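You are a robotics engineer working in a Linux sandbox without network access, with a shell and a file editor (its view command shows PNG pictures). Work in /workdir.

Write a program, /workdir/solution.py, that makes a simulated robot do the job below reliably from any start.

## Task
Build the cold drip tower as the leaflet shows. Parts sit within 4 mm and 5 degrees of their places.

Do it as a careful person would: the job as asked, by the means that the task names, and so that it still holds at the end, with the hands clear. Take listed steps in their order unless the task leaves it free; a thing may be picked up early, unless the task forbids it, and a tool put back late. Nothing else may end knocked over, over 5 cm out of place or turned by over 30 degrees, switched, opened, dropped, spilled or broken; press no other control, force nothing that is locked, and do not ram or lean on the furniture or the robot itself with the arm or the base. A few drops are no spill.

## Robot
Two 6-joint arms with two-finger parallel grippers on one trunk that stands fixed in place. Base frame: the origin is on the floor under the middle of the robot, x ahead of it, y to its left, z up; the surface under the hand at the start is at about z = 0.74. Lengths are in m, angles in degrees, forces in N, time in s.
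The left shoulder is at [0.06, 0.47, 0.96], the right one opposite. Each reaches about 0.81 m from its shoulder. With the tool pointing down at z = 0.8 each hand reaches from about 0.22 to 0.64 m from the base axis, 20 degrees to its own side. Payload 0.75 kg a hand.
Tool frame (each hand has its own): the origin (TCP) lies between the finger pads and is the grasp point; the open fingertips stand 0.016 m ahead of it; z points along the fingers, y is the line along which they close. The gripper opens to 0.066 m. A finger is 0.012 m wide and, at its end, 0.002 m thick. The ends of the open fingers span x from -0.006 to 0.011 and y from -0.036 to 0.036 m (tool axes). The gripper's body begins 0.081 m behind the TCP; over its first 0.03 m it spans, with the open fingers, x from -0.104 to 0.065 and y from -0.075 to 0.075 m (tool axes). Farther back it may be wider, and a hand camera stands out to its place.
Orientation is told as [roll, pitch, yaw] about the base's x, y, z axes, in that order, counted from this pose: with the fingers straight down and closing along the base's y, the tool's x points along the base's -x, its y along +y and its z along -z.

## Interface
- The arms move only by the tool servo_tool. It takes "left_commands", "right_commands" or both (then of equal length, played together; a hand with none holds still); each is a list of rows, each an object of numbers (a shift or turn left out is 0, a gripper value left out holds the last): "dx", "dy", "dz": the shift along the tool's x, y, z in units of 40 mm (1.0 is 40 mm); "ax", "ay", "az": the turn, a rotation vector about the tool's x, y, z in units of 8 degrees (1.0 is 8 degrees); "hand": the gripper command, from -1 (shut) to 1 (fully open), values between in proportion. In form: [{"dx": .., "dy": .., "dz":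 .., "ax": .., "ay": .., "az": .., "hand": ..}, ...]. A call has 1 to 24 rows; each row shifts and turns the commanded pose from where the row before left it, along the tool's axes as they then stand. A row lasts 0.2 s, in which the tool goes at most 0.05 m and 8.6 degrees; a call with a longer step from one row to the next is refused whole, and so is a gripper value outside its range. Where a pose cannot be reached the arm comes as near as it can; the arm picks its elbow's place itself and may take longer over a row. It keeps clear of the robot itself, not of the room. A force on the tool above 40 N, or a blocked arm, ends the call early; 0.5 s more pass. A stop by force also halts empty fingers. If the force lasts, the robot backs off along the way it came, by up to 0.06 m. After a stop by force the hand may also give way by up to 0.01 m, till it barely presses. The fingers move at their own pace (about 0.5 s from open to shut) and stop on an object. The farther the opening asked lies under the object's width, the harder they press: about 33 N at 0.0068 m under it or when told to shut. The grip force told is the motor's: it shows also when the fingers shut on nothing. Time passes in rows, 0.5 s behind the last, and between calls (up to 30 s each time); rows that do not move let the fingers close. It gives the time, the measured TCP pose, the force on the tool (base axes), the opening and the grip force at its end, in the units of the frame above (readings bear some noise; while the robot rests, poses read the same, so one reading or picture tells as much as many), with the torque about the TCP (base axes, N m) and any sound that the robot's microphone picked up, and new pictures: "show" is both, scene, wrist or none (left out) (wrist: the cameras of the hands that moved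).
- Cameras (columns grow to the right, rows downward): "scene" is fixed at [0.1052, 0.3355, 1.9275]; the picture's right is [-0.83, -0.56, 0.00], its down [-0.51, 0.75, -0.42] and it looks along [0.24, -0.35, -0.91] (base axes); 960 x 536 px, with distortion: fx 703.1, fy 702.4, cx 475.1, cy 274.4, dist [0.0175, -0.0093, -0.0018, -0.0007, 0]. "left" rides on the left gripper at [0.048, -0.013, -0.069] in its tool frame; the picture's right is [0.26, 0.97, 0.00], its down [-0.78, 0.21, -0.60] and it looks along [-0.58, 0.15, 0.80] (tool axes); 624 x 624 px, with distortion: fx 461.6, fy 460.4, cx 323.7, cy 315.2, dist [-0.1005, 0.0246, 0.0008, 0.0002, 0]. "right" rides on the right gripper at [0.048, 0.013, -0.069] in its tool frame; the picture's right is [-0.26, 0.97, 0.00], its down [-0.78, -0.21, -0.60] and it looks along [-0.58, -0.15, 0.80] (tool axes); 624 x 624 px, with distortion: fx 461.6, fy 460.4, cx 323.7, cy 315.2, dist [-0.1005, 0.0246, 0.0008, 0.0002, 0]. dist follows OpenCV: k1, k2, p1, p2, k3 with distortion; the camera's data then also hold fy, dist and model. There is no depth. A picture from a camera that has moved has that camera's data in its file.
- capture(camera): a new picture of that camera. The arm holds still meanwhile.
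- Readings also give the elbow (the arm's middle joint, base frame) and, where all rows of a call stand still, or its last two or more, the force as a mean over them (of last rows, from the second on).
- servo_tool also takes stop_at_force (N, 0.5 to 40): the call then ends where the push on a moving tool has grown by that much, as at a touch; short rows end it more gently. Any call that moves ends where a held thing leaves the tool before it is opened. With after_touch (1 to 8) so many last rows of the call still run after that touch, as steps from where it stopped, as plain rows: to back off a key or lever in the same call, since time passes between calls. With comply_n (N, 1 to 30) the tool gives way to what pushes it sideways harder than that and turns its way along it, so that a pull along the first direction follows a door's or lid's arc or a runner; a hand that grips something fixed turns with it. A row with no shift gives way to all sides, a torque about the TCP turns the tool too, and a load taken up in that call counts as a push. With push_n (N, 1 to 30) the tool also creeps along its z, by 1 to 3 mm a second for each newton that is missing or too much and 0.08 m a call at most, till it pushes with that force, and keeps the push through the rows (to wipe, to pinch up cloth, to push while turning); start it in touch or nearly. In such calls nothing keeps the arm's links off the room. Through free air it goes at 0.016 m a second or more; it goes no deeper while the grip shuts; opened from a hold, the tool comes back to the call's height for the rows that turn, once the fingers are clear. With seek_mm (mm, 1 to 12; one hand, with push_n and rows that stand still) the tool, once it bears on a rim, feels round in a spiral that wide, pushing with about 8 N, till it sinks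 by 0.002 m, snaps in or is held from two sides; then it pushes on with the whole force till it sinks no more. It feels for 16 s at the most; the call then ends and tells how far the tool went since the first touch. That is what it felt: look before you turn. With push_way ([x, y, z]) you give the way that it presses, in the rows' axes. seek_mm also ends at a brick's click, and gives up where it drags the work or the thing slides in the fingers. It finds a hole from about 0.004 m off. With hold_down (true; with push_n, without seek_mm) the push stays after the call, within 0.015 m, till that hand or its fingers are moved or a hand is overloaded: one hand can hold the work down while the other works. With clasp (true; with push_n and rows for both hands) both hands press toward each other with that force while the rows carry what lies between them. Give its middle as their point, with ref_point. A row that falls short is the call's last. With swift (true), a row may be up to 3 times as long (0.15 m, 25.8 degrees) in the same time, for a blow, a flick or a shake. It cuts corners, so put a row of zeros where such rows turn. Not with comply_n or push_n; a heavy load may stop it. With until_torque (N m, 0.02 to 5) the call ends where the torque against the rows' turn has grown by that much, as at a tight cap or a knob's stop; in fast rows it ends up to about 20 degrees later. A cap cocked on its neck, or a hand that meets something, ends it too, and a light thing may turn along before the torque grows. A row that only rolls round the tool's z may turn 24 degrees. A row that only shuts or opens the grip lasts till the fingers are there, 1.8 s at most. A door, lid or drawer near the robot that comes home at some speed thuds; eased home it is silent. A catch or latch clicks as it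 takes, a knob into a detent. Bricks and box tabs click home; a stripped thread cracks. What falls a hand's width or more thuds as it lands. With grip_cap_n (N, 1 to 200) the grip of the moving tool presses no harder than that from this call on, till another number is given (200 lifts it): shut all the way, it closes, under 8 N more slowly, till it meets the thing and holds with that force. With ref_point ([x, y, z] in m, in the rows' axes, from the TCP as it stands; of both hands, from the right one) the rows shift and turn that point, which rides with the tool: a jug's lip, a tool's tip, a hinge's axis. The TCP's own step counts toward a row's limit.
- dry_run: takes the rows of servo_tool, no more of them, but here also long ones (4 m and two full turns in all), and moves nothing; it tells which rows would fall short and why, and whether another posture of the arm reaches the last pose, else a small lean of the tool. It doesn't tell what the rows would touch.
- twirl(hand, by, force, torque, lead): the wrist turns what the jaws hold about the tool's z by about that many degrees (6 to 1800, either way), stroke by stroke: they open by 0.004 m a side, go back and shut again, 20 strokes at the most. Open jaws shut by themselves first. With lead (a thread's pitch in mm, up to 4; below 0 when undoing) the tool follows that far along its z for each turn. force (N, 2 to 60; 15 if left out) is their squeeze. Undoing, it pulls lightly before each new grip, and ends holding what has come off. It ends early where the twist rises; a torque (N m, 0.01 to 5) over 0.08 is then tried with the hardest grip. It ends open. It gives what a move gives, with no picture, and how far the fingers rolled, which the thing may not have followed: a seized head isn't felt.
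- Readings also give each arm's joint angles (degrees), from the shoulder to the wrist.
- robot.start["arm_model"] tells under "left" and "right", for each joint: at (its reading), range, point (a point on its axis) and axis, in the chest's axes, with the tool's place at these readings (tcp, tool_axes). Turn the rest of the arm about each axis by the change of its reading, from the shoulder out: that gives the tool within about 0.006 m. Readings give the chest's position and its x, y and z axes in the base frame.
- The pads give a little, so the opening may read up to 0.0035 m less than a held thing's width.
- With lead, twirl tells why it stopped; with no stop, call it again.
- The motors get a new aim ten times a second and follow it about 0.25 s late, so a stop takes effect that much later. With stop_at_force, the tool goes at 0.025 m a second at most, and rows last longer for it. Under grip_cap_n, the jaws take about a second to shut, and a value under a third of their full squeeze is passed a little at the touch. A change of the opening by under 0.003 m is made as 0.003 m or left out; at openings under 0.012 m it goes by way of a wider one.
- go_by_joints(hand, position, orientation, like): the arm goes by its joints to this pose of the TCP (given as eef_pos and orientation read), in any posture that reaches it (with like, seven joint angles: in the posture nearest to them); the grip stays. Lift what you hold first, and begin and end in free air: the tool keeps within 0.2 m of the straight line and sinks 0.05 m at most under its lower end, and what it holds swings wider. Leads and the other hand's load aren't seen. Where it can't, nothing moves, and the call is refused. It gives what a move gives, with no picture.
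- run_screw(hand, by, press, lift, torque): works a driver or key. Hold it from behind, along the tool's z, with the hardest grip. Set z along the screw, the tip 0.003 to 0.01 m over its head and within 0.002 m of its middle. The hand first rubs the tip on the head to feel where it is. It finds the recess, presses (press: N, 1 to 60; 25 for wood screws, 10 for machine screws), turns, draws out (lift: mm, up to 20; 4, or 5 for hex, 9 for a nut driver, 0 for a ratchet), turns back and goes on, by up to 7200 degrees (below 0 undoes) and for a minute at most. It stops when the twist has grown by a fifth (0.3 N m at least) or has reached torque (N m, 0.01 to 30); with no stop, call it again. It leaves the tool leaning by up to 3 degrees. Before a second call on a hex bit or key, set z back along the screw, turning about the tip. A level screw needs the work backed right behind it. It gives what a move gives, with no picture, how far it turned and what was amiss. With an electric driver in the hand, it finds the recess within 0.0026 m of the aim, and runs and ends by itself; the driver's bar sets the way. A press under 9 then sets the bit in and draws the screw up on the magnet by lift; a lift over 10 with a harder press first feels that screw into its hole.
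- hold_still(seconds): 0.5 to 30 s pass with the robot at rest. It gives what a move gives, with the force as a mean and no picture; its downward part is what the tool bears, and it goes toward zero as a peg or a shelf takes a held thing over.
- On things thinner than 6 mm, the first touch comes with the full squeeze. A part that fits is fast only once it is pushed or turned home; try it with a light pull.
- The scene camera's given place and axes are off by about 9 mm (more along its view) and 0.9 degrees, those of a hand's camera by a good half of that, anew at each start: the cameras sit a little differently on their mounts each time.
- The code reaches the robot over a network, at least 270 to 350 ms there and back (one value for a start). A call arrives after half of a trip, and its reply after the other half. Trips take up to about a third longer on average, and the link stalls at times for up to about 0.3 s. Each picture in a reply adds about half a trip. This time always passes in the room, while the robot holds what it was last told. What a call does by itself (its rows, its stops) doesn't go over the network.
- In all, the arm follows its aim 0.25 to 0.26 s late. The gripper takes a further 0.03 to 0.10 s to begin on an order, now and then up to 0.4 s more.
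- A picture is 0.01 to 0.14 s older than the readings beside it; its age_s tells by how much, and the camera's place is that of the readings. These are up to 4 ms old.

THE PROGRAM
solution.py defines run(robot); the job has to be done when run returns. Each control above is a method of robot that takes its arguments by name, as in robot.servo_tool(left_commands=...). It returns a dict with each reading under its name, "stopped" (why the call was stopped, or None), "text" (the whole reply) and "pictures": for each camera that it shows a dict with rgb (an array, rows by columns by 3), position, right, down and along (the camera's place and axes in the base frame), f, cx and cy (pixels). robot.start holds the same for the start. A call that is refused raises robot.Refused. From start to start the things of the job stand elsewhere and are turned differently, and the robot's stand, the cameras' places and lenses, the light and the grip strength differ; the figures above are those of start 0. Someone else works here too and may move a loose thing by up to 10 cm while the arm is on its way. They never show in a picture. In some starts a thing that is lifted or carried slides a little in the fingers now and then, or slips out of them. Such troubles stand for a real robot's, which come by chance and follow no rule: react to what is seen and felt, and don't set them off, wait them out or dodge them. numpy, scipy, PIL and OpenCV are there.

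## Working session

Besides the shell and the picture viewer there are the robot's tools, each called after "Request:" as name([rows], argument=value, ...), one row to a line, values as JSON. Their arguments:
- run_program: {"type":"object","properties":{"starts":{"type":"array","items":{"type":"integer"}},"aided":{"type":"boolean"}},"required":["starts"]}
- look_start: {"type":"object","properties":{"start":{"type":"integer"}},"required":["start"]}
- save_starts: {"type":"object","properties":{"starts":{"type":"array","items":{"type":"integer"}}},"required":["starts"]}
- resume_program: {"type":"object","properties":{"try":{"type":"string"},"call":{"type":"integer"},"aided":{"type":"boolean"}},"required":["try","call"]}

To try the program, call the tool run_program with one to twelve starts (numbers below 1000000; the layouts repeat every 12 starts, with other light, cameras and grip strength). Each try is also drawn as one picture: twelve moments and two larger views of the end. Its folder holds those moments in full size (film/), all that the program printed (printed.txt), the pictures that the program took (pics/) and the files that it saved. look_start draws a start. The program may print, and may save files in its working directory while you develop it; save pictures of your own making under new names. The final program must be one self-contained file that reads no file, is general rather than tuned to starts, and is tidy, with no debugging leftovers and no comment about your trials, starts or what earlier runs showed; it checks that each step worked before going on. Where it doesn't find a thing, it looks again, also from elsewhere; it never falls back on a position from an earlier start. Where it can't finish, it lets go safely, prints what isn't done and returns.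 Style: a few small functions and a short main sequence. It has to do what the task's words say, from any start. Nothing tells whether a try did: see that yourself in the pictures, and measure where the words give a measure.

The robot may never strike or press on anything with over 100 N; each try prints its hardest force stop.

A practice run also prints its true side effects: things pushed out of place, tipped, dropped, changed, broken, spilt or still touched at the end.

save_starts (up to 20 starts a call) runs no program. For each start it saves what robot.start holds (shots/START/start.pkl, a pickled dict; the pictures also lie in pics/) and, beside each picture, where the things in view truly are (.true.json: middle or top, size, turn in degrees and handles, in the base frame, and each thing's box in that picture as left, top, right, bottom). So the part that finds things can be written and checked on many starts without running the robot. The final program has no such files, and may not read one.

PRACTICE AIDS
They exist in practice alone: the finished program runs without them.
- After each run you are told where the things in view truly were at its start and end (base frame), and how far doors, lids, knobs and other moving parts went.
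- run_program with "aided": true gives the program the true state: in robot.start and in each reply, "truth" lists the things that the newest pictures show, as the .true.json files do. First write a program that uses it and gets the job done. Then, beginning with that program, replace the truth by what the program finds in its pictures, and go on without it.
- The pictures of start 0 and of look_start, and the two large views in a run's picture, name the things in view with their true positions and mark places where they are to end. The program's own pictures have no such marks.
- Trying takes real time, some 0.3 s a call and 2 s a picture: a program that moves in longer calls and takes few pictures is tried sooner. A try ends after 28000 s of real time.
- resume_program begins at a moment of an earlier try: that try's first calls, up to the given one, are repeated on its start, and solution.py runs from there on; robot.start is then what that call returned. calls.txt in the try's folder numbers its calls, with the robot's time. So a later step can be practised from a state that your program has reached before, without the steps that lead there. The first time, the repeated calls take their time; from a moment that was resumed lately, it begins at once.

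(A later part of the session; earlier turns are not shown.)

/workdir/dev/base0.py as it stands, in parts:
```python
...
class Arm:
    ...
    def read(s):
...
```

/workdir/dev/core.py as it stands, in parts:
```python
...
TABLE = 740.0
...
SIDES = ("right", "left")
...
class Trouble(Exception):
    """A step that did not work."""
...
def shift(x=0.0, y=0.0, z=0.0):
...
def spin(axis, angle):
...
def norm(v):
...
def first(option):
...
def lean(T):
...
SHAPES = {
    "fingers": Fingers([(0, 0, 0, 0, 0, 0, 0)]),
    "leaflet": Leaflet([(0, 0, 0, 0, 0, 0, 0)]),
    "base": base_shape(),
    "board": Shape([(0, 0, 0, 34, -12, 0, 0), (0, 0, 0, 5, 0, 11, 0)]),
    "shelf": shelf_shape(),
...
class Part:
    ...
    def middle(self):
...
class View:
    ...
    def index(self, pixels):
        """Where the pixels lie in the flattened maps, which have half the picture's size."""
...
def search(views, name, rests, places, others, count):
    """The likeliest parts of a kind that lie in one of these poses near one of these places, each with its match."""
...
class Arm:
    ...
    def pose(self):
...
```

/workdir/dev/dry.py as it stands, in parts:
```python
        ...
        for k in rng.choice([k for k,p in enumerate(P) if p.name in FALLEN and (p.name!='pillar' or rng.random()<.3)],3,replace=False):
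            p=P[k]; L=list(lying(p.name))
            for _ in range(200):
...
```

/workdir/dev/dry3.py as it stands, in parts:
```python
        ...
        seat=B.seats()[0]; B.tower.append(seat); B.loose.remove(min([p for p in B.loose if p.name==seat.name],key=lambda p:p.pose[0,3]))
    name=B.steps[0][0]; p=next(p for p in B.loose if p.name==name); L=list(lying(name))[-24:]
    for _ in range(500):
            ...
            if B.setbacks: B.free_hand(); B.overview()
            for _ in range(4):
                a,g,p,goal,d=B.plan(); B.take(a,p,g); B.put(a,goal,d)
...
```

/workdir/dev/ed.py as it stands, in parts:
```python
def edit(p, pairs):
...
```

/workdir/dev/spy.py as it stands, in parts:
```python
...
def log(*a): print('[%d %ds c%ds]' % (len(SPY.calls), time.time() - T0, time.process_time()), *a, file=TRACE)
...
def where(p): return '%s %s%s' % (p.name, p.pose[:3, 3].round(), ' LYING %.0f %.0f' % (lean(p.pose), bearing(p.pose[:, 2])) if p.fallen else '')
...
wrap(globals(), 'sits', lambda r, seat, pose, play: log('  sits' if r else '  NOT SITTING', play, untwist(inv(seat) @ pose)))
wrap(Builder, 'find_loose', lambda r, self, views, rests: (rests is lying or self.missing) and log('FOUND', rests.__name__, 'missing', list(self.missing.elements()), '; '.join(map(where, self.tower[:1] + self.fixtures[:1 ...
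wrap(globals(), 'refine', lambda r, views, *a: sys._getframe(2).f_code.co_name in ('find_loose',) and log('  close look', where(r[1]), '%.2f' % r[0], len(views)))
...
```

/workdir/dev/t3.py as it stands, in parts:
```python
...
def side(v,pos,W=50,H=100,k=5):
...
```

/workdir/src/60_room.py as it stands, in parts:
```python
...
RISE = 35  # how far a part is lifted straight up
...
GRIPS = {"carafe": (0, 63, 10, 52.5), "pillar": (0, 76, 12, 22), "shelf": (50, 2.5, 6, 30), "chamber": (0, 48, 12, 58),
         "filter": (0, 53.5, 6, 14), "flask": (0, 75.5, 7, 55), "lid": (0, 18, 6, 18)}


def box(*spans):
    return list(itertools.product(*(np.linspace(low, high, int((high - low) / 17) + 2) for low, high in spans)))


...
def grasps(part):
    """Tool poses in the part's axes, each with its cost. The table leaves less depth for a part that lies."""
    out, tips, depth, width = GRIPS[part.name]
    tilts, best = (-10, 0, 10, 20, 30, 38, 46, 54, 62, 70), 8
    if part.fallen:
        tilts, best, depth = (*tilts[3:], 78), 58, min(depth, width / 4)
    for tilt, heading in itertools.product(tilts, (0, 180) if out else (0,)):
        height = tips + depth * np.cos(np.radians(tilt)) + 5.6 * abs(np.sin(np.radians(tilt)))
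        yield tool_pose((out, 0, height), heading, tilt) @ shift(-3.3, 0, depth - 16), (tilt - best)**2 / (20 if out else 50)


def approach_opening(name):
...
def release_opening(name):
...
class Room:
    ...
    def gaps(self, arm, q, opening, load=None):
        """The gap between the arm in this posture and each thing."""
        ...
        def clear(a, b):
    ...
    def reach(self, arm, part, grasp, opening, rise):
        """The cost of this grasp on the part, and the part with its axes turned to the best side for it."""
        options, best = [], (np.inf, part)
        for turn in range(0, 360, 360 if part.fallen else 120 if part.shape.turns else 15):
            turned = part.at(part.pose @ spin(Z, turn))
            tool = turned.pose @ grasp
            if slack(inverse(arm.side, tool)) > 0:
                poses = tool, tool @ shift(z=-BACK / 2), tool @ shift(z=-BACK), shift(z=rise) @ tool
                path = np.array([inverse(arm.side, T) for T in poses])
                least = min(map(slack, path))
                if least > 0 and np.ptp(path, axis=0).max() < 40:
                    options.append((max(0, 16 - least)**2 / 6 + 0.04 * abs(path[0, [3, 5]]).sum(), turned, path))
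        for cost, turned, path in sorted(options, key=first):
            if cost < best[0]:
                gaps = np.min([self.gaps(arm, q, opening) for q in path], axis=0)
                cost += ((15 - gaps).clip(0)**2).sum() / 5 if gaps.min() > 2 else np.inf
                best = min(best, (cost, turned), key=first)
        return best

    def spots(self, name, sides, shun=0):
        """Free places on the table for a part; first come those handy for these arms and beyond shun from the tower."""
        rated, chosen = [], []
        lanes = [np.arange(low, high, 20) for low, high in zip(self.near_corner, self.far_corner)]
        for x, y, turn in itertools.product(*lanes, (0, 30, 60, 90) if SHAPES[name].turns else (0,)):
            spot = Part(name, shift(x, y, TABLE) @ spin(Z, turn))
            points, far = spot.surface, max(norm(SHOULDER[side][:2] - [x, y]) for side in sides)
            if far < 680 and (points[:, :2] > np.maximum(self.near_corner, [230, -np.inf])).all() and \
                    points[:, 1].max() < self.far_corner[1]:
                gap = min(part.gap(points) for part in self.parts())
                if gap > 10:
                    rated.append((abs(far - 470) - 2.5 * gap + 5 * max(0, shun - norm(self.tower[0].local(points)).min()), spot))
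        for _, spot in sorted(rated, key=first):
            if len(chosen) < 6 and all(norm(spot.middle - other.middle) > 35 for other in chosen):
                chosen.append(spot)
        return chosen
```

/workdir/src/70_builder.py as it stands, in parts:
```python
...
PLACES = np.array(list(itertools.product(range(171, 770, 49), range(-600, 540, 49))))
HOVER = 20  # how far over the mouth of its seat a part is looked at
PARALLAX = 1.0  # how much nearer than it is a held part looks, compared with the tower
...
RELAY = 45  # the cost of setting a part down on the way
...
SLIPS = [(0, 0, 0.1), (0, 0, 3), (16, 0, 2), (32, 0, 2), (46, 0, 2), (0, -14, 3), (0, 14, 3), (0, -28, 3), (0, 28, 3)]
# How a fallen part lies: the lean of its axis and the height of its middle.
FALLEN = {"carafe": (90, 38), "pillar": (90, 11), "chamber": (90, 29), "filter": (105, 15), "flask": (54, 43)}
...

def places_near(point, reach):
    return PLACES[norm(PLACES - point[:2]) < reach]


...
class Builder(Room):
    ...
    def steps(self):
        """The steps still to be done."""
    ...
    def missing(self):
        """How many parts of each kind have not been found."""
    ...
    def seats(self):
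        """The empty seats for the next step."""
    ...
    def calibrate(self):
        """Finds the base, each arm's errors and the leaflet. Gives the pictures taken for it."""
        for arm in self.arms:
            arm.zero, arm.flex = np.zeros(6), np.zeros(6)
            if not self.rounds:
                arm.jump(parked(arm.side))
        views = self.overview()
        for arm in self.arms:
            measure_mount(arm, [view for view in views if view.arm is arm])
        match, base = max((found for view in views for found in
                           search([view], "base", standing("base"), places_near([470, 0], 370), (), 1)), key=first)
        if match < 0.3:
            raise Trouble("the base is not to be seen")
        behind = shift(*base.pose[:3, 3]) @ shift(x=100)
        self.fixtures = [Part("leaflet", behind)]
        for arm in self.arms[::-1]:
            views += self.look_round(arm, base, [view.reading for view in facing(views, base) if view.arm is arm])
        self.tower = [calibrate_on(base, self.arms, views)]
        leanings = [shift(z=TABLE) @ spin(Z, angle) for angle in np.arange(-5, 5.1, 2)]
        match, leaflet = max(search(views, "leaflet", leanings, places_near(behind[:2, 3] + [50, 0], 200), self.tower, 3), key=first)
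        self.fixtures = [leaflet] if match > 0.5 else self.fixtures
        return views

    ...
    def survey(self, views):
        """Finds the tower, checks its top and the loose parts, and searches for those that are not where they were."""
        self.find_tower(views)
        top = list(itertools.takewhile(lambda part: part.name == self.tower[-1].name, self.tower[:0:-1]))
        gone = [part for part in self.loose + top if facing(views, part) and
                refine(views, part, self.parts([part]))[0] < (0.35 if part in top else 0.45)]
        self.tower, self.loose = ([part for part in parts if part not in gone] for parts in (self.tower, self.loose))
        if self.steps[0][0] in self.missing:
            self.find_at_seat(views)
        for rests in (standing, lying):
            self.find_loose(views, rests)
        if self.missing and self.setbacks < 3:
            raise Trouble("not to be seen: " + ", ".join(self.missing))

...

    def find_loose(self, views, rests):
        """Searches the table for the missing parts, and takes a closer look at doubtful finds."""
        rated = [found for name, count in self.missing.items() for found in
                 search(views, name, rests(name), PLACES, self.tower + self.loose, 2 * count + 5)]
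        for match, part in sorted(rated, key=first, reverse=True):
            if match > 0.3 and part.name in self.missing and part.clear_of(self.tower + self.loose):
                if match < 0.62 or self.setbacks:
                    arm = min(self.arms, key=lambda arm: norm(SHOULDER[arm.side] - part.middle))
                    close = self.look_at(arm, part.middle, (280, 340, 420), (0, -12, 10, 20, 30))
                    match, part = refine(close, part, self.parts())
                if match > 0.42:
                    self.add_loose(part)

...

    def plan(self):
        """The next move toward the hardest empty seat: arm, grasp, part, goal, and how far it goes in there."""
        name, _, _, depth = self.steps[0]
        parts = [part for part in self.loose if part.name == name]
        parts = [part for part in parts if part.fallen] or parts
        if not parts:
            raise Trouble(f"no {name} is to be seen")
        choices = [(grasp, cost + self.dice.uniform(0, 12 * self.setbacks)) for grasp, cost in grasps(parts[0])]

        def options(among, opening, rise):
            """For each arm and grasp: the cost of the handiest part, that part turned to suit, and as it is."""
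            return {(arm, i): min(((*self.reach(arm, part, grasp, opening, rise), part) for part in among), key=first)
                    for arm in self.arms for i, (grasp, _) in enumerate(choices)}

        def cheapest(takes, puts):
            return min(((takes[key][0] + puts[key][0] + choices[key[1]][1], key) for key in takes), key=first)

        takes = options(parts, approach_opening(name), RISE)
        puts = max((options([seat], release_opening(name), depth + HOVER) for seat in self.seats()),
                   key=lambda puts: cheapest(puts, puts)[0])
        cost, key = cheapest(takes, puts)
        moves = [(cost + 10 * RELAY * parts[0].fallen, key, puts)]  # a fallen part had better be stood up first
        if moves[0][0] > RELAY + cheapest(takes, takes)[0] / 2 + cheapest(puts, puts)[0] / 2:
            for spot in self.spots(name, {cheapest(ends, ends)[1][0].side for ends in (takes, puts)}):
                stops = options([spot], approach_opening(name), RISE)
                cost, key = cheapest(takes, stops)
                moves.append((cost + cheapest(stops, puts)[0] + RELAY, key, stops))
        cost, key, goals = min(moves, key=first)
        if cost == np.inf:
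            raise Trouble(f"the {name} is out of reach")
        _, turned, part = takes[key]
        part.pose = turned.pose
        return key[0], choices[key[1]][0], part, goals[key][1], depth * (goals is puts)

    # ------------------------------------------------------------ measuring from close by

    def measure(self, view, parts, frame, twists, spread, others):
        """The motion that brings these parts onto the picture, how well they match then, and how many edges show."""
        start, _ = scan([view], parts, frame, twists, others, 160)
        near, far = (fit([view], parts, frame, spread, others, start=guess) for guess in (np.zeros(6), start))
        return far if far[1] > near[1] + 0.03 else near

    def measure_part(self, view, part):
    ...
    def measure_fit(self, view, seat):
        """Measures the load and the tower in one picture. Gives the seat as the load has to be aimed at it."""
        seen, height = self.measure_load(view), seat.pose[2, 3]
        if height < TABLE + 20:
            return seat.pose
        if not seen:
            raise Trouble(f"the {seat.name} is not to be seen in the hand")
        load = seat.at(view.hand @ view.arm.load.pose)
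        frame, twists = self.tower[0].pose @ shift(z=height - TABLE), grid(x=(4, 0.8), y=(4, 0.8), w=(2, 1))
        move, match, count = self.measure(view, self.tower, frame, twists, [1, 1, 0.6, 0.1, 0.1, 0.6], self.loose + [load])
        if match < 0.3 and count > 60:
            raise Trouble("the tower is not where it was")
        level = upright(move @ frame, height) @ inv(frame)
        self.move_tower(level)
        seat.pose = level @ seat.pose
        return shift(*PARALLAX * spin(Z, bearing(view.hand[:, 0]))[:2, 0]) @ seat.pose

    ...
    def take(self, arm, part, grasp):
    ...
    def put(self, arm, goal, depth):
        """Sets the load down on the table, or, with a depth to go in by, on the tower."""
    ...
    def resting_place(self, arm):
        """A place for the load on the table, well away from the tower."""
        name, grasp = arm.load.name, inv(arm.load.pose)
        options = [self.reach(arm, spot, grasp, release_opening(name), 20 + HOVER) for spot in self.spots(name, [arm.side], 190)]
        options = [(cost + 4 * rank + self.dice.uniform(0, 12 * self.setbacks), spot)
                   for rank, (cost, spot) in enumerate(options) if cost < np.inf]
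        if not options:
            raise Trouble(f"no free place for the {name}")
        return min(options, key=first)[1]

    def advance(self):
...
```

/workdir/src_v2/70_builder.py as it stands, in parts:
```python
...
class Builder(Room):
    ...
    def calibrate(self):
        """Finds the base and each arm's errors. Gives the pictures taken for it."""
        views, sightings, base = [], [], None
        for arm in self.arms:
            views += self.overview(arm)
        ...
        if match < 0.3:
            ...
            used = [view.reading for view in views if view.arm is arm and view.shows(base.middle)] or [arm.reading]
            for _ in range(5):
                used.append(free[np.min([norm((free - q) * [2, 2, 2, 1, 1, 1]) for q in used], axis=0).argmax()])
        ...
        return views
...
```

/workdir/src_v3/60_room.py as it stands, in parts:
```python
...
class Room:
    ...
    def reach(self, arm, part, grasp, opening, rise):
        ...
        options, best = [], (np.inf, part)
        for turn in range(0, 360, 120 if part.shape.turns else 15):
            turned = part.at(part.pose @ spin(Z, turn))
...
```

```bash
cd /workdir; python3 - <<'E'
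import sys; sys.path.insert(0,'dev'); from ed import edit
edit('src/60_room.py',[
('''(*tilts[3:], 78), 58, min(depth, width / 4)''','''(*tilts, 78, 90, 105, -60, -75, -90, -105), 58, min(depth, width / 4)'''),
('''(tilt - best)**2 / (20 if out else 50)''','''(tilt - best)**2 / (20 if out else 50)'''),
('''range(0, 360, 360 if part.fallen else 120 if part.shape.turns else 15)''','''range(0, 360, 120 if part.shape.turns else 15)'''),
('''if gaps.min() > 2 else np.inf''','''if gaps.min() > 2 and gaps[0] > 9 else np.inf'''),
('''    def spots(self, name, sides, shun=0):
        """Free places on the table for a part; first come those handy for these arms and beyond shun from the tower."""
        rated, chosen = [], []
''','''    def spots(self, name, sides, fallen, shun=0):
        """Free places on the table for a part; first come those handy for these arms and beyond shun from the tower."""
        rests, rated, chosen = lying(name, [0])[::2] if fallen else standing(name, [0]), [], []
'''),
('''        for x, y, turn in itertools.product(*lanes, (0, 30, 60, 90) if SHAPES[name].turns else (0,)):
            spot = Part(name, shift(x, y, TABLE) @ spin(Z, turn))
''','''        for x, y, rest, turn in itertools.product(*lanes, rests, (0, 30, 60, 90) if SHAPES[name].turns else (0,)):
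            spot = Part(name, shift(x, y) @ rest @ spin(Z, turn))
'''),
('''            if len(chosen) < 6 and all(norm(spot.middle - other.middle) > 35 for other in chosen):
''','''            alike = (other.middle for other in chosen if np.allclose(other.pose[:, Z], spot.pose[:, Z]))
            if len(chosen) < (24 if fallen else 6) and all(norm(spot.middle - middle) > 35 for middle in alike):
'''),
('''def box(*spans):''','''def standing(name, levels):
    """The poses in which a part stands at these heights over the table."""
    return [shift(z=TABLE + level) for level in levels]


def lying(name, levels):
    """The poses in which it lies there on its side."""
    if name not in FALLEN:
        return []
    tilt, height = FALLEN[name]
    return [level @ shift(z=height) @ spin(Z, heading) @ spin(Y, tilt) @ shift(z=-SHAPES[name].height / 2)
            for level in standing(name, levels) for heading in range(0, 360, 15)]


def box(*spans):'''),
('''"lid": (0, 18, 6, 18)}
''','''"lid": (0, 18, 6, 18)}
# How a fallen part lies: the lean of its axis and the height of its middle.
FALLEN = {"carafe": (90, 38), "pillar": (90, 11), "chamber": (90, 29), "filter": (105, 15), "flask": (54, 43)}
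'''),
])
s=open('src/70_builder.py').read()
a=s.index('# How a fallen part lies'); b=s.index('def places_near')
s=s[:a]+'\n\n'+s[b:]
a=s.index('    def plan(self):'); b=s.index('    # ------------------------------------------------------------ measuring from')
s=s[:a]+'''    def plan(self):
        """The next move: arm, grasp, part, goal, and how far it goes in there. Fallen parts come first."""
        name, _, _, depth = self.steps[0]
        for fallen in (True, False):
            parts = [part for part in self.loose if part.name == name and part.fallen == fallen]
            if parts and (move := self.best_move(parts, depth)):
                return move
        raise Trouble(f"no {name} is within reach")

    def best_move(self, parts, depth):
        """Takes one of these parts toward the hardest empty seat: straight there, or to a handier place on the table."""
        name, fallen = parts[0].name, parts[0].fallen
        choices = [(grasp, cost + self.dice.uniform(0, 12 * self.setbacks)) for grasp, cost in grasps(parts[0])]

        def options(among, opening=approach_opening(name), rise=RISE):
            """For each arm and grasp: the cost of the handiest part, that part turned to suit, and as it is."""
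            return {(arm, i): min(((*self.reach(arm, part, grasp, opening, rise), part) for part in among), key=first)
                    for arm in self.arms for i, (grasp, _) in enumerate(choices)}

        def cheapest(starts, ends):
            return min(((starts[key][0] + ends[key][0] + choices[key[1]][1], key) for key in starts), key=first)

        def relay(stops, onward):
            cost, key = cheapest(takes, stops)
            return cost + RELAY + min((cheapest(stops, ends)[0] for ends in onward), default=np.inf), key, stops

        takes = options(parts)
        puts = max((options([seat], release_opening(name), depth + HOVER) for seat in self.seats()),
                   key=lambda puts: cheapest(puts, puts)[0])
        (cost, key), handiest = cheapest(takes, puts), [cheapest(ends, ends) for ends in (takes, puts)]
        moves = [(cost + 10 * RELAY * fallen, key, puts)]  # a fallen part had better be stood up first
        if moves[0][0] > RELAY + sum(map(first, handiest)) / 2:
            sides = [arm.side for _, (arm, _) in handiest]
            stands = [options([spot]) for spot in self.spots(name, sides, False)]
            moves += [relay(stops, [puts]) for stops in stands]
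            if fallen and min(map(first, moves)) > 4 * RELAY:
                moves += [relay(options([spot]), stands) for spot in self.spots(name, sides, True)]
        cost, key, goals = min(moves, key=first)
        if cost == np.inf:
            return None
        _, turned, part = takes[key]
        part.pose = turned.pose
        return key[0], choices[key[1]][0], part, goals[key][1], depth * (goals is puts)

'''+s[b:]
open('src/70_builder.py','w').write(s)
edit('src/70_builder.py',[
('standing("base"), places_near([470','standing("base", [0]), places_near([470'),
('search(views, name, rests(name), PLACES,','search(views, name, rests(name, [RACK, 0][name != "pillar":]), PLACES,'),
('HOVER = 20 ','RACK = 12  # how far over the table the pillars stand on their board\nHOVER = 20 '),
('if height < TABLE + 20:','if height < TABLE + 20 or seat.fallen:'),
('for _ in range(4):','for _ in range(5):'),
('''        options = [self.reach(arm, spot, grasp, release_opening(name), 20 + HOVER) for spot in self.spots(name, [arm.side], 190)]
        options = [(cost + 4 * rank + self.dice.uniform(0, 12 * self.setbacks), spot)
                   for rank, (cost, spot) in enumerate(options) if cost < np.inf]
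        if not options:
            raise Trouble(f"no free place for the {name}")
        return min(options, key=first)[1]
''','''        for fallen in (False, True):
            options = [self.reach(arm, spot, grasp, release_opening(name), 20 + HOVER)
                       for spot in self.spots(name, [arm.side], fallen, 190)]
            options = [(cost + 4 * rank + self.dice.uniform(0, 12 * self.setbacks), spot)
                       for rank, (cost, spot) in enumerate(options) if cost < np.inf]
            if options:
                return min(options, key=first)[1]
        raise Trouble(f"no free place for the {name}")
'''),
])
edit('src/60_room.py',[('(tilt - best)**2 / (20 if out else 50)','(abs(tilt) - best)**2 / (20 if out else 50) + 6 * (tilt < 0)')])
E
sed -i 's/list(lying(name))\[-24:\]/lying(name,[0])/' dev/dry3.py; sed -i 's/list(lying(p.name))/lying(p.name,[0])/' dev/dry.py; python3 dev/build.py dev/spy.py; python3 dev/names.py; cd dev; OMP_NUM_THREADS=1 timeout 570 python3 dry3.py 0 144 6 > /tmp/e0.txt 2>&1 & OMP_NUM_THREADS=1 timeout 570 python3 dry3.py 3 144 6 > /tmp/e1.txt 2>&1; wait; cat /tmp/e[01].txt | awk '{print $3,$1}' | sort | uniq -c | tr '\n' ';'; cat /tmp/e[01].txt | cut -c1-170
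```

```text
undefined [] unused ['run']
unused methods []
long lines 15 147 1334
      2 carafe FAIL;      6 carafe OK;      8 chamber OK;      2 filter FAIL;      6 filter OK;      8 flask OK;     16 pillar OK;OK   0 carafe (399,-168) @14 7s ca*90@15(399,-168)R62>(501,-346) caR10
OK   6 carafe (391,-432) @-149 4s ca*90@-150(391,-432)R62>(529,4) caL30
OK   12 pillar (539,9) @-149 10s pi*90@-150(539,9)R60>(401,-206) piR10
OK   18 pillar (376,23) @14 7s piL30
OK   24 chamber (672,-520) @90 7s ch*90@90(672,-520)R62>(401,-158) chR10
OK   30 chamber (355,-284) @-135 11s ch*90@-135(355,-284)R62
OK   36 filter (362,-212) @-30 5s fi*105@-30(362,-212)R60>(501,-346) fiR20
OK   42 filter (364,-220) @29 19s fi*105@30(364,-220)R105>(558,-438) fi*105@150(529,-422)R62>(449,-342) fiR10
OK   48 pillar (525,1) @29 1s piL46
OK   54 pillar (673,179) @0 2s piL38
OK   60 flask (598,-261) @-30 6s fl*54@-30(598,-261)R54>(381,-126) [route 2s 3] flR30
OK   66 flask (517,-241) @-149 29s fl*54@-150(517,-241)R38>(369,117) !!no free way for the right arm flR20
OK   72 carafe (383,-109) @29 3s ca*90@30(383,-109)R70>(381,-386) caR10
OK   78 carafe (473,-427) @59 2s ca*90@60(473,-427)R62>(509,38) caL30
OK   84 pillar (482,11) @-165 6s pi*90@-165(482,11)R60>(401,-206) piR10
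OK   90 pillar (469,135) @105 5s piL30
OK   96 chamber (625,-400) @-30 24s ch*90@-30(625,-400)R90>(342,-219) ch*90@60(361,-186)R62>(401,-86) chR10
OK   102 chamber (286,-358) @90 10s ch*90@90(286,-358)R54>(297,-162) chR10
FAIL 108 filter (470,-239) @0 4s !!no filter is within reach !!no filter is within reach
OK   114 filter (439,-357) @-120 9s fi*105@-120(439,-357)R62>(549,-342) fiR10
OK   120 pillar (579,35) @14 2s piL46
OK   126 pillar (621,279) @-90 31s pi*90@-90(621,279)L105>(358,311) pi*90@-60(389,257)L62>(429,157) piL38
OK   132 flask (608,-369) @-149 8s fl*54@-150(608,-369)R60>(421,-306) flR30
OK   138 flask (511,-285) @-135 51s fl*54@-135(511,-285)R54>(369,117) !!no free way for the right arm flR20
FAIL 3 carafe (253,-65) @-165 4s !!no carafe is within reach !!no carafe is within reach
OK   9 carafe (329,-185) @-120 6s ca*90@-120(329,-185)R54>(402,106) caL20
OK   15 pillar (402,321) @75 10s pi*90@75(402,321)L54>(376,131) piL10
OK   21 pillar (497,166) @59 12s pi*90@60(497,166)L90>(342,46) [route 2s 3] piR10
OK   27 chamber (343,-163) @-149 8s ch*90@-150(343,-163)R60>(436,-168) chR30
OK   33 chamber (285,47) @90 6s ch*90@90(285,47)L54>(396,146) chL30
OK   39 filter (293,36) @105 19s fi*105@105(293,36)L90>(564,414) fi*105@150(536,431)L62>(336,111) fiL30
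OK   45 filter (521,-244) @-120 6s fi*105@-120(521,-244)R62>(322,-13) fiR30
OK   51 pillar (512,397) @180 7s pi*90@180(512,397)L75>(276,-48) piR20
OK   57 pillar (483,200) @-30 6s pi*90@-30(483,200)L78>(342,46) piR20
OK   63 flask (591,-244) @-165 6s fl*54@-165(591,-244)R60>(336,-128) flL38
OK   69 flask (355,-169) @150 6s fl*54@150(355,-169)R54>(342,126) flR38
OK   75 carafe (406,-153) @-120 6s ca*90@-120(406,-153)R60>(296,-108) caL20
FAIL 81 carafe (272,-127) @-149 4s !!no carafe is within reach !!no carafe is within reach
OK   87 pillar (481,395) @59 13s pi*90@60(481,395)L78>(356,91) piL10
OK   93 pillar (477,263) @-90 13s pi*90@-90(477,263)L62>(382,66) piR20
OK   99 chamber (261,-268) @-30 7s ch*90@-30(261,-268)R54>(398,-148) chR30
OK   105 chamber (361,76) @180 6s ch*90@180(361,76)L60>(402,186) chL30
OK   111 filter (339,113) @119 24s fi*105@120(339,113)L90>(564,414) fi*105@150(536,431)L62>(336,111) fiL30
FAIL 117 filter (630,-82) @-75 4s !!no filter is within reach !!no filter is within reach
OK   123 pillar (657,319) @105 12s pi*90@105(657,319)L60>(276,31) [route 2s 3] piR20
OK   129 pillar (615,41) @-45 3s piL38
OK   135 flask (527,-128) @90 10s fl*54@90(527,-128)R70>(336,-88) flL38
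OK   141 flask (417,-191) @59 11s fl*54@60(417,-191)R62>(342,126) flR38
```

```bash
cd /workdir; python3 - <<'E'
import sys; sys.path.insert(0,'dev'); from ed import edit
s=open('src/60_room.py').read()
a=s.index('def standing('); b=s.index('def box(')
s=s[:a]+'''def rests(name, fallen, levels=(0,)):
    """The poses in which a part stands, or lies on its side, at these heights over the table."""
    poses = [np.eye(4)]
    if fallen:
        tilt, height = FALLEN[name]
        poses = [shift(z=height) @ spin(Z, heading) @ spin(Y, tilt) @ shift(z=-SHAPES[name].height / 2)
                 for heading in range(0, 360, 15)]
    return [shift(z=TABLE + level) @ pose for level in levels for pose in poses]


'''+s[b:]
open('src/60_room.py','w').write(s)
edit('src/60_room.py',[('''        rests, rated, chosen = lying(name, [0])[::2] if fallen else standing(name, [0]), [], []
''','''        rated, chosen, turns = [], [], (0, 30, 60, 90) if SHAPES[name].turns else (0,)
'''),('''itertools.product(*lanes, rests, (0, 30, 60, 90) if SHAPES[name].turns else (0,)):''','''itertools.product(*lanes, rests(name, fallen)[::2], turns):''')])
edit('src/70_builder.py',[('standing("base", [0])','[shift(z=TABLE)]'),
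('''        for rests in (standing, lying):
            self.find_loose(views, rests)
''','''        self.find_loose(views, self.missing.keys(), False)
        self.find_loose(views, self.missing.keys() & FALLEN.keys(), True)
'''),
('''    def find_loose(self, views, rests):
        """Searches the table for the missing parts, and takes a closer look at doubtful finds."""
        rated = [found for name, count in self.missing.items() for found in
                 search(views, name, rests(name, [RACK, 0][name != "pillar":]), PLACES, self.tower + self.loose, 2 * count + 5)]
''','''    def find_loose(self, views, names, fallen):
        """Searches the table for missing parts of these kinds, and takes a closer look at doubtful finds."""
        rated = []
        for name in sorted(names):
            poses = rests(name, fallen, (RACK, 0) if name == "pillar" else (0,))
            rated += search(views, name, poses, PLACES, self.tower + self.loose, 2 * self.missing[name] + 5)
'''),
('''        for fallen in (False, True):
            options = [self.reach''','''        for fallen in (False, True) if name in FALLEN else (False,):
            options = [self.reach''')])
edit('dev/spy.py',[("lambda r, self, views, rests: (rests is lying or self.missing) and log('FOUND', rests.__name__,","lambda r, self, views, names, fallen: (fallen or self.missing) and log('FOUND', fallen,")])
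E
sed -i 's/lying(name,\[0\])/rests(name,True)/' dev/dry3.py; sed -i 's/lying(p.name,\[0\])/rests(p.name,True)/' dev/dry.py
cat > dev/inject.py <<'E'
LAY = ["carafe", "chamber", "filter", "flask", "pillar"]
_survey = Builder.survey
def _lay(self, name, parts, pick, rng):
    best = (np.inf,)
    spots = self.spots(name, SIDES[name == "pillar":][:1], True)
    spots = [spots[i] for i in rng.permutation(len(spots))]
    for rank, g in enumerate(spots):
        if best[0] < 40 * rank: break
        for grasp, c in grasps(g):
            if not pick(180 - lean(grasp)): continue
            for arm in self.arms:
                a = min(((*self.reach(arm, p, grasp, approach_opening(name), RISE), p) for p in parts), key=first)
                if a[0] == np.inf: continue
                b = self.reach(arm, g, grasp, approach_opening(name), 50)
                if a[0] + b[0] + 40 * rank < best[0]: best = (a[0] + b[0] + 40 * rank, arm, grasp, a, b[1])
    if best[0] == np.inf: log('INJECT cannot', name); return None
    _, arm, grasp, a, g = best
    a[2].pose = a[1].pose
    log('INJECT', where(g), 'tilt %.0f' % (180 - lean(grasp)))
    self.take(arm, a[2], grasp)
    self.put(arm, g, 0)
    return self.loose[-1]
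def survey(self, views):
    _survey(self, views)
    if not LAY: return
    laid, rng = [], np.random.default_rng(int(self.arms[0].zero[3] * 1000) % 1000)
    names = [LAY[i] for i in rng.permutation(len(LAY))[:3]]; LAY.clear()
    for name in names:
        p = _lay(self, name, [p for p in self.loose if p.name == name], lambda t: 40 < t < 72, rng)
        if p: laid.append(_lay(self, name, [p], lambda t: 85 < t < 95, rng) or p)
    self.loose = [p for p in self.loose if p not in laid]
    raise Trouble("injected")
Builder.survey = survey
E
python3 dev/build.py dev/inject.py dev/spy.py; python3 dev/names.py; cd dev;  OMP_NUM_THREADS=1 timeout 570 python3 dry3.py 42 43 | cut -c1-200
```

```text
undefined [] unused ['run']
unused methods []
long lines 14 147 1332
OK   42 filter (364,-220) @29 20s fi*105@30(364,-220)R105>(558,-438) fi*105@150(529,-422)R62>(449,-342) fiR10
```

Request:
run_program(starts=[12,15,17,19], aided=true)

```text
start 12: the program ran to its end; ended at 1673 s after 820 calls; force stops 0; side effects: none; picture: runs/022_start12/film.png
truly, at the start (base frame, m): tower base middle [0.539, -0.124, 0.758], turned -87.0 degrees; walnut pillar middle [0.529, 0.209, 0.815], turned 90.0 degrees; walnut pillar middle [0.529, 0.153, 0.815], turned 90.0 degrees; walnut pillar middle [0.529, 0.097, 0.815], turned 90.0 degrees; walnut pillar middle [0.585, 0.209, 0.815], turned 90.0 degrees; walnut pillar middle [0.585, 0.153, 0.815], turned 90.0 degrees; walnut pillar middle [0.585, 0.097, 0.815], turned 90.0 degrees; walnut shelf middle [0.423, 0.058, 0.746], turned -90.0 degrees; walnut shelf middle [0.417, 0.22, 0.746], turned -96.0 degrees; glass carafe middle [0.359, -0.215, 0.782], turned 69.0 degrees; grounds chamber middle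 [0.678, -0.412, 0.778], turned -134.0 degrees; white filter middle [0.456, -0.286, 0.774], turned -9.0 degrees; water flask middle [0.575, -0.275, 0.785], turned 90.0 degrees; flask lid middle [0.505, -0.438, 0.755], turned -12.0 degrees
truly, at the end (base frame, m): tower base middle [0.539, -0.124, 0.758], turned -87.0 degrees; walnut pillar middle [0.504, -0.07, 0.825], turned 94.0 degrees; walnut pillar middle [0.51, -0.181, 0.825], turned 33.0 degrees; walnut pillar middle [0.603, -0.12, 0.825], turned 16.0 degrees; walnut pillar middle [0.603, -0.12, 0.937], turned 44.0 degrees; walnut pillar middle [0.504, -0.07, 0.937], turned 97.0 degrees; walnut pillar middle [0.51, -0.18, 0.937], turned 34.0 degrees; walnut shelf middle [0.555, -0.123, 0.868], turned -87.0 degrees; walnut shelf middle [0.555, -0.123, 0.98], turned -87.0 degrees; glass carafe middle [0.538, -0.123, 0.804], turned 57.0 degrees; grounds chamber middle [0.538, -0.124, 0.9], turned -19.0 degrees; white filter middle [0.539, -0.123, 0.914], turned -155.0 degrees; water flask middle [0.539, -0.124, 1.019], turned 109.0 degrees; flask lid middle [0.538, -0.124, 1.072], turned -23.0 degrees; roast sign middle [0.545, -0.715, 0.813], turned 0.0 degrees; black-labelled bean jar middle [0.465, -0.795, 0.775], turned -90.0 degrees
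truly, parts that move: light switch rocker turns from -7 (shut) to 7 (open) degrees: 7 at the start, 7 to 7 on the way, 7 at the end
Setback: injected.
The tower is built.

start 15: the program ran to its end; ended at 1247 s after 591 calls; force stops 0; side effects: none; picture: runs/022_start15/film.png
truly, at the start (base frame, m): tower base middle [0.484, 0.028, 0.758], turned -72.0 degrees; walnut pillar middle [0.528, 0.307, 0.815], turned 87.0 degrees; walnut pillar middle [0.525, 0.251, 0.815], turned 87.0 degrees; walnut pillar middle [0.522, 0.195, 0.815], turned 87.0 degrees; walnut pillar middle [0.584, 0.304, 0.815], turned 87.0 degrees; walnut pillar middle [0.581, 0.249, 0.815], turned 87.0 degrees; walnut pillar middle [0.578, 0.193, 0.815], turned 87.0 degrees; walnut shelf middle [0.347, 0.235, 0.746], turned -103.0 degrees; walnut shelf middle [0.335, 0.422, 0.746], turned -70.0 degrees; glass carafe middle [0.319, -0.096, 0.782], turned 3.0 degrees; grounds chamber middle [0.304, -0.286, 0.778], turned -31.0 degrees; white filter middle [0.3, 0.048, 0.774], turned -41.0 degrees; water flask middle [0.565, -0.305, 0.785], turned -178.0 degrees; flask lid middle [0.464, -0.246, 0.755], turned -54.0 degrees; door lever middle [0.764, 0.761, 1.021], turned to -0.0 degrees (shut 0.0, open 40.0)
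truly, at the end (base frame, m): tower base middle [0.484, 0.028, 0.758], turned -72.0 degrees; walnut pillar middle [0.545, 0.047, 0.825], turned 89.0 degrees; walnut pillar middle [0.437, 0.071, 0.825], turned 87.0 degrees; walnut pillar middle [0.544, 0.047, 0.937], turned 75.0 degrees; walnut pillar middle [0.471, -0.034, 0.825], turned 60.0 degrees; walnut pillar middle [0.471, -0.034, 0.937], turned 74.0 degrees; walnut pillar middle [0.436, 0.072, 0.937], turned 75.0 degrees; walnut shelf middle [0.481, 0.012, 0.868], turned 168.0 degrees; walnut shelf middle [0.481, 0.012, 0.98], turned 168.0 degrees; glass carafe middle [0.484, 0.029, 0.804], turned 20.0 degrees; grounds chamber middle [0.484, 0.028, 0.9], turned -119.0 degrees; white filter middle [0.485, 0.027, 0.914], turned 7.0 degrees; water flask middle [0.484, 0.029, 1.019], turned -82.0 degrees; flask lid middle [0.483, 0.029, 1.072], turned 57.0 degrees; roast sign middle [0.495, -0.565, 0.813], turned 0.0 degrees; black-labelled bean jar middle [0.415, -0.645, 0.775], turned -90.0 degrees
truly, parts that move: door lever turns from 0 (shut) to 40 (open) degrees: -0 at the start, -0 to -0 on the way, -0 at the end
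Setback: the flask has slipped in the right hand.
Setback: the pillar does not sit right.
Setback: the flask has slipped in the right hand.
The tower is built.

start 17: the program ran to its end; ended at 1753 s after 815 calls; force stops 0; side effects: none; picture: runs/022_start17/film.png
truly, at the start (base frame, m): tower base middle [0.488, -0.114, 0.758], turned -91.0 degrees; walnut pillar middle [0.496, 0.218, 0.815], turned 95.0 degrees; walnut pillar middle [0.5, 0.162, 0.815], turned 95.0 degrees; walnut pillar middle [0.505, 0.106, 0.815], turned 95.0 degrees; walnut pillar middle [0.551, 0.223, 0.815], turned 95.0 degrees; walnut pillar middle [0.556, 0.167, 0.815], turned 95.0 degrees; walnut pillar middle [0.561, 0.111, 0.815], turned 95.0 degrees; walnut shelf middle [0.356, 0.065, 0.746], turned -90.0 degrees; walnut shelf middle [0.359, 0.241, 0.746], turned -167.0 degrees; glass carafe middle [0.323, -0.294, 0.782], turned 83.0 degrees; grounds chamber middle [0.358, -0.425, 0.778], turned 75.0 degrees; white filter middle [0.617, -0.396, 0.774], turned 136.0 degrees; water flask middle [0.445, -0.274, 0.785], turned 19.0 degrees; flask lid middle [0.504, -0.388, 0.755], turned -120.0 degrees; roast sign middle [0.495, -0.715, 0.813], turned 0.0 degrees; door lever middle [0.764, 0.611, 1.021], turned to -0.0 degrees (shut 0.0, open 40.0)
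truly, at the end (base frame, m): tower base middle [0.488, -0.114, 0.758], turned -91.0 degrees; walnut pillar middle [0.456, -0.169, 0.825], turned 63.0 degrees; walnut pillar middle [0.457, -0.058, 0.937], turned 109.0 degrees; walnut pillar middle [0.552, -0.114, 0.825], turned 64.0 degrees; walnut pillar middle [0.457, -0.058, 0.825], turned 79.0 degrees; walnut pillar middle [0.552, -0.115, 0.937], turned 34.0 degrees; walnut pillar middle [0.456, -0.169, 0.937], turned 50.0 degrees; walnut shelf middle [0.504, -0.114, 0.868], turned -91.0 degrees; walnut shelf middle [0.48, -0.128, 0.98], turned 149.0 degrees; glass carafe middle [0.488, -0.114, 0.804], turned 144.0 degrees; grounds chamber middle [0.488, -0.114, 0.9], turned 104.0 degrees; white filter middle [0.489, -0.113, 0.914], turned 179.0 degrees; water flask middle [0.489, -0.114, 1.019], turned -35.0 degrees; flask lid middle [0.488, -0.114, 1.072], turned -45.0 degrees; roast sign middle [0.495, -0.715, 0.813], turned 0.0 degrees; sign holder middle [0.495, -0.715, 0.751], turned 0.0 degrees
truly, parts that move: door lever turns from 0 (shut) to 40 (open) degrees: -0 at the start, -0 to -0 on the way, -0 at the end; light switch rocker turns from -7 (shut) to 7 (open) degrees: 7 at the start, 7 to 7 on the way, 7 at the end
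Setback: injected.
The tower is built.

start 19: the program ran to its end; ended at 1529 s after 698 calls; force stops 0; side effects: none; picture: runs/022_start19/film.png
truly, at the start (base frame, m): tower base middle [0.464, 0.02, 0.758], turned -108.0 degrees; walnut pillar middle [0.493, 0.337, 0.815], turned 105.0 degrees; walnut pillar middle [0.507, 0.283, 0.815], turned 105.0 degrees; walnut pillar middle [0.521, 0.229, 0.815], turned 105.0 degrees; walnut pillar middle [0.547, 0.351, 0.815], turned 105.0 degrees; walnut pillar middle [0.561, 0.297, 0.815], turned 105.0 degrees; walnut pillar middle [0.575, 0.243, 0.815], turned 105.0 degrees; walnut shelf middle [0.356, 0.215, 0.746], turned -90.0 degrees; walnut shelf middle [0.325, 0.366, 0.746], turned 178.0 degrees; glass carafe middle [0.303, -0.017, 0.782], turned -2.0 degrees; grounds chamber middle [0.284, -0.156, 0.778], turned 71.0 degrees; white filter middle [0.41, -0.169, 0.774], turned -30.0 degrees; water flask middle [0.481, -0.29, 0.785], turned -5.0 degrees; flask lid middle [0.611, -0.258, 0.755], turned -116.0 degrees; peg board middle [0.534, 0.29, 0.751], turned -75.0 degrees; tower leaflet middle [0.718, 0.06, 0.873], turned -90.0 degrees
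truly, at the end (base frame, m): tower base middle [0.464, 0.02, 0.758], turned -108.0 degrees; walnut pillar middle [0.417, -0.023, 0.825], turned 85.0 degrees; walnut pillar middle [0.451, 0.082, 0.825], turned 84.0 degrees; walnut pillar middle [0.417, -0.024, 0.937], turned 78.0 degrees; walnut pillar middle [0.451, 0.082, 0.937], turned 72.0 degrees; walnut pillar middle [0.525, 0.0, 0.937], turned 28.0 degrees; walnut shelf middle [0.48, 0.015, 0.868], turned -108.0 degrees; walnut shelf middle [0.48, 0.014, 0.98], turned -108.0 degrees; glass carafe middle [0.464, 0.02, 0.804], turned 10.0 degrees; grounds chamber middle [0.465, 0.02, 0.9], turned 95.0 degrees; white filter middle [0.466, 0.02, 0.914], turned -48.0 degrees; water flask middle [0.465, 0.019, 1.019], turned 157.0 degrees; flask lid middle [0.465, 0.02, 1.072], turned -28.0 degrees; roast sign middle [0.495, -0.565, 0.813], turned 0.0 degrees; black-labelled bean jar middle [0.415, -0.645, 0.775], turned -90.0 degrees; sign holder middle [0.495, -0.565, 0.751], turned 0.0 degrees
Setback: injected.
The tower is built.
```

```bash
cd /workdir; for s in 12 15 17 19; do echo == $s; grep -E "INJECT|LYING|TROUBLE|NOT SIT|lowered False" runs/022_start$s/trace.txt | grep -v "FOUND" | sed -E 's/ +/ /g; s/\. / /g' | cut -c1-150; done
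```

```text
== 12
[52 303s c122s] INJECT pillar [538 24 751.] LYING 90 -150 tilt 60
[83 350s c129s] INJECT pillar [567 273 751.] LYING 90 180 tilt 90
[112 392s c137s] INJECT chamber [ 404 -140 769.] LYING 90 120 tilt 54
[139 436s c147s] INJECT chamber [ 512 -348 769.] LYING 90 -30 tilt 90
[161 480s c159s] INJECT filter [418 -67 764.] LYING 105 180 tilt 60
[186 519s c167s] INJECT filter [ 461 -278 764.] LYING 105 -120 tilt 90
[209 551s c172s] TROUBLE injected
[271 1283s c579s] close look chamber [ 512 -353 769.] LYING 90 -29 0.70 1
[273 1285s c579s] close look filter [ 463 -282 764.] LYING 105 -123 0.47 1
[277 1289s c580s] close look pillar [568 277 751.] LYING 90 179 0.82 1
[298 1326s c590s] PLAN left tilt 46 pillar [568 277 751.] LYING 90 179 hd 179 -> pillar [ 385 -127 740.] hd -45 RELAY
[464 1548s c626s] PLAN right tilt 70 chamber [ 512 -353 769.] LYING 90 -29 hd -29 -> chamber [365 -27 740.] hd 105 RELAY
[517 1629s c640s] PLAN right tilt 62 filter [ 463 -282 764.] LYING 105 -123 hd -123 -> filter [ 385 -187 740.] hd -45 RELAY
== 15
[79 337s c126s] INJECT cannot filter
[79 341s c130s] INJECT flask [ 356 -214 757.] LYING 54 30 tilt 46
[89 361s c131s] TROUBLE the flask has slipped in the right hand
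[408 865s c216s] NOT SITTING 4 [ 4 1 0.2 -0.2 -0.1 0 ]
[408 865s c216s] TROUBLE the pillar does not sit right
[466 978s c234s] lowered False [-1.4 -0.7 21.7 -0.1 0.5 0.1] F [2.4, -1.7, 1.7]
[496 1031s c240s] TROUBLE the flask has slipped in the right hand
== 17
[58 295s c103s] INJECT pillar [477 296 751.] LYING 90 -120 tilt 54
[82 335s c111s] INJECT cannot pillar
[82 340s c115s] INJECT carafe [ 326 -139 778.] LYING 90 90 tilt 62
[109 392s c125s] INJECT carafe [ 530 -339 778.] LYING 90 30 tilt 90
[131 428s c133s] INJECT flask [ 346 -135 757.] LYING 54 90 tilt 54
[159 471s c140s] INJECT flask [ 329 -258 757.] LYING 54 0 tilt 90
[181 538s c162s] TROUBLE injected
[223 1312s c619s] close look pillar [477 295 751.] LYING 90 -120 0.78 1
[227 1316s c619s] close look flask [ 332 -259 757.] LYING 54 -5 0.62 1
[229 1318s c619s] close look carafe [ 537 -342 778.] LYING 90 31 0.55 1
[229 1335s c636s] PLAN right tilt 90 carafe [ 537 -342 778.] LYING 90 31 hd 31 -> carafe [ 326 -179 778.] LYING 90 90 hd 90 RELAY
[250 1372s c642s] PLAN left tilt 54 carafe [ 328 -179 779.] LYING 90 90 hd 90 -> carafe [466 22 740.] hd -0 RELAY
[303 1449s c656s] PLAN left tilt 54 pillar [477 295 751.] LYING 90 -120 hd -120 -> pillar [406 -18 740.] hd -0 RELAY
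[615 1893s c721s] lowered False [ 1.5 -0 8.3 -0.1 -0.5 0.2] F [3.2, -4.2, 3.7]
[735 2076s c755s] PLAN right tilt 54 flask [ 332 -259 757.] LYING 54 -5 hd 4 -> flask [346 -98 740.] hd -45 RELAY
== 19
[56 297s c104s] INJECT pillar [463 178 751.] LYING 90 -150 tilt 70
[82 341s c113s] INJECT pillar [267 87 751.] LYING 90 0 tilt 90
[105 378s c121s] INJECT chamber [ 562 -134 769.] LYING 90 -150 tilt 62
[131 423s c129s] INJECT chamber [ 289 -231 769.] LYING 90 90 tilt 90
[154 464s c137s] INJECT flask [ 369 -130 757.] LYING 54 90 tilt 54
[177 506s c145s] INJECT flask [ 521 -251 757.] LYING 54 150 tilt 90
[200 541s c148s] TROUBLE injected
[244 1289s c576s] close look pillar [269 84 751.] LYING 90 -0 0.78 1
[248 1294s c576s] close look chamber [ 286 -232 769.] LYING 90 90 0.61 1
[250 1296s c577s] close look flask [ 521 -249 757.] LYING 54 148 0.71 1
[280 1339s c586s] PLAN left tilt 78 pillar [269 84 751.] LYING 90 -0 hd -0 -> pillar [269 -53 740.] hd -120 RELAY
[424 1552s c626s] PLAN right tilt 54 chamber [ 286 -232 769.] LYING 90 90 hd 90 -> chamber [289 -33 740.] hd 120 RELAY
[619 1861s c665s] PLAN right tilt 46 flask [ 521 -249 757.] LYING 54 148 hd 137 -> flask [309 127 740.] hd 90 RELAY
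```

```bash
cd /workdir; ls; ls src dev; wc -l src/*.py; python3 dev/names.py
```

```text
dev
pics
runs
shots
solution.py
src
src_v1
src_v2
src_v3
src_v4
src_v5
start0
v
dev:
acc.py
acc2.py
acc3.py
arm_experiment.txt
base0.py
build.py
cal2.py
core.py
desc.py
dry.py
dry2.py
dry3.py
ed.py
ev.py
events.py
exp_approach.py
exp_joint.py
fin.py
fit0.py
geo.py
geo_base.py
geo_finger.py
hb.py
hb2.py
hb3.py
hb_make.py
hb_show.py
inject.py
kinerr.py
kinfit.py
lib.py
ly1.py
ly2.py
ly3.py
mk_mount.py
mnt.py
mont.py
names.py
peg.py
plot.py
s2.py
s3.py
seatm.py
show.py
slides.py
spy.py
surv.py
t1.py
t10.py
t11.py
t12.py
t2.py
t3.py
t4.py
t5.py
t6.py
t7.py
t8.py
t9.py
t_collect.py
topchk.py
tw.py
zb.py

src:
10_kin.py
20_shapes.py
30_vision.py
40_arm.py
50_calibration.py
60_room.py
70_builder.py
  131 src/10_kin.py
  220 src/20_shapes.py
  197 src/30_vision.py
  133 src/40_arm.py
   66 src/50_calibration.py
  172 src/60_room.py
  412 src/70_builder.py
 1331 total
undefined [] unused ['run']
unused methods []
long lines 14 147 1332
```

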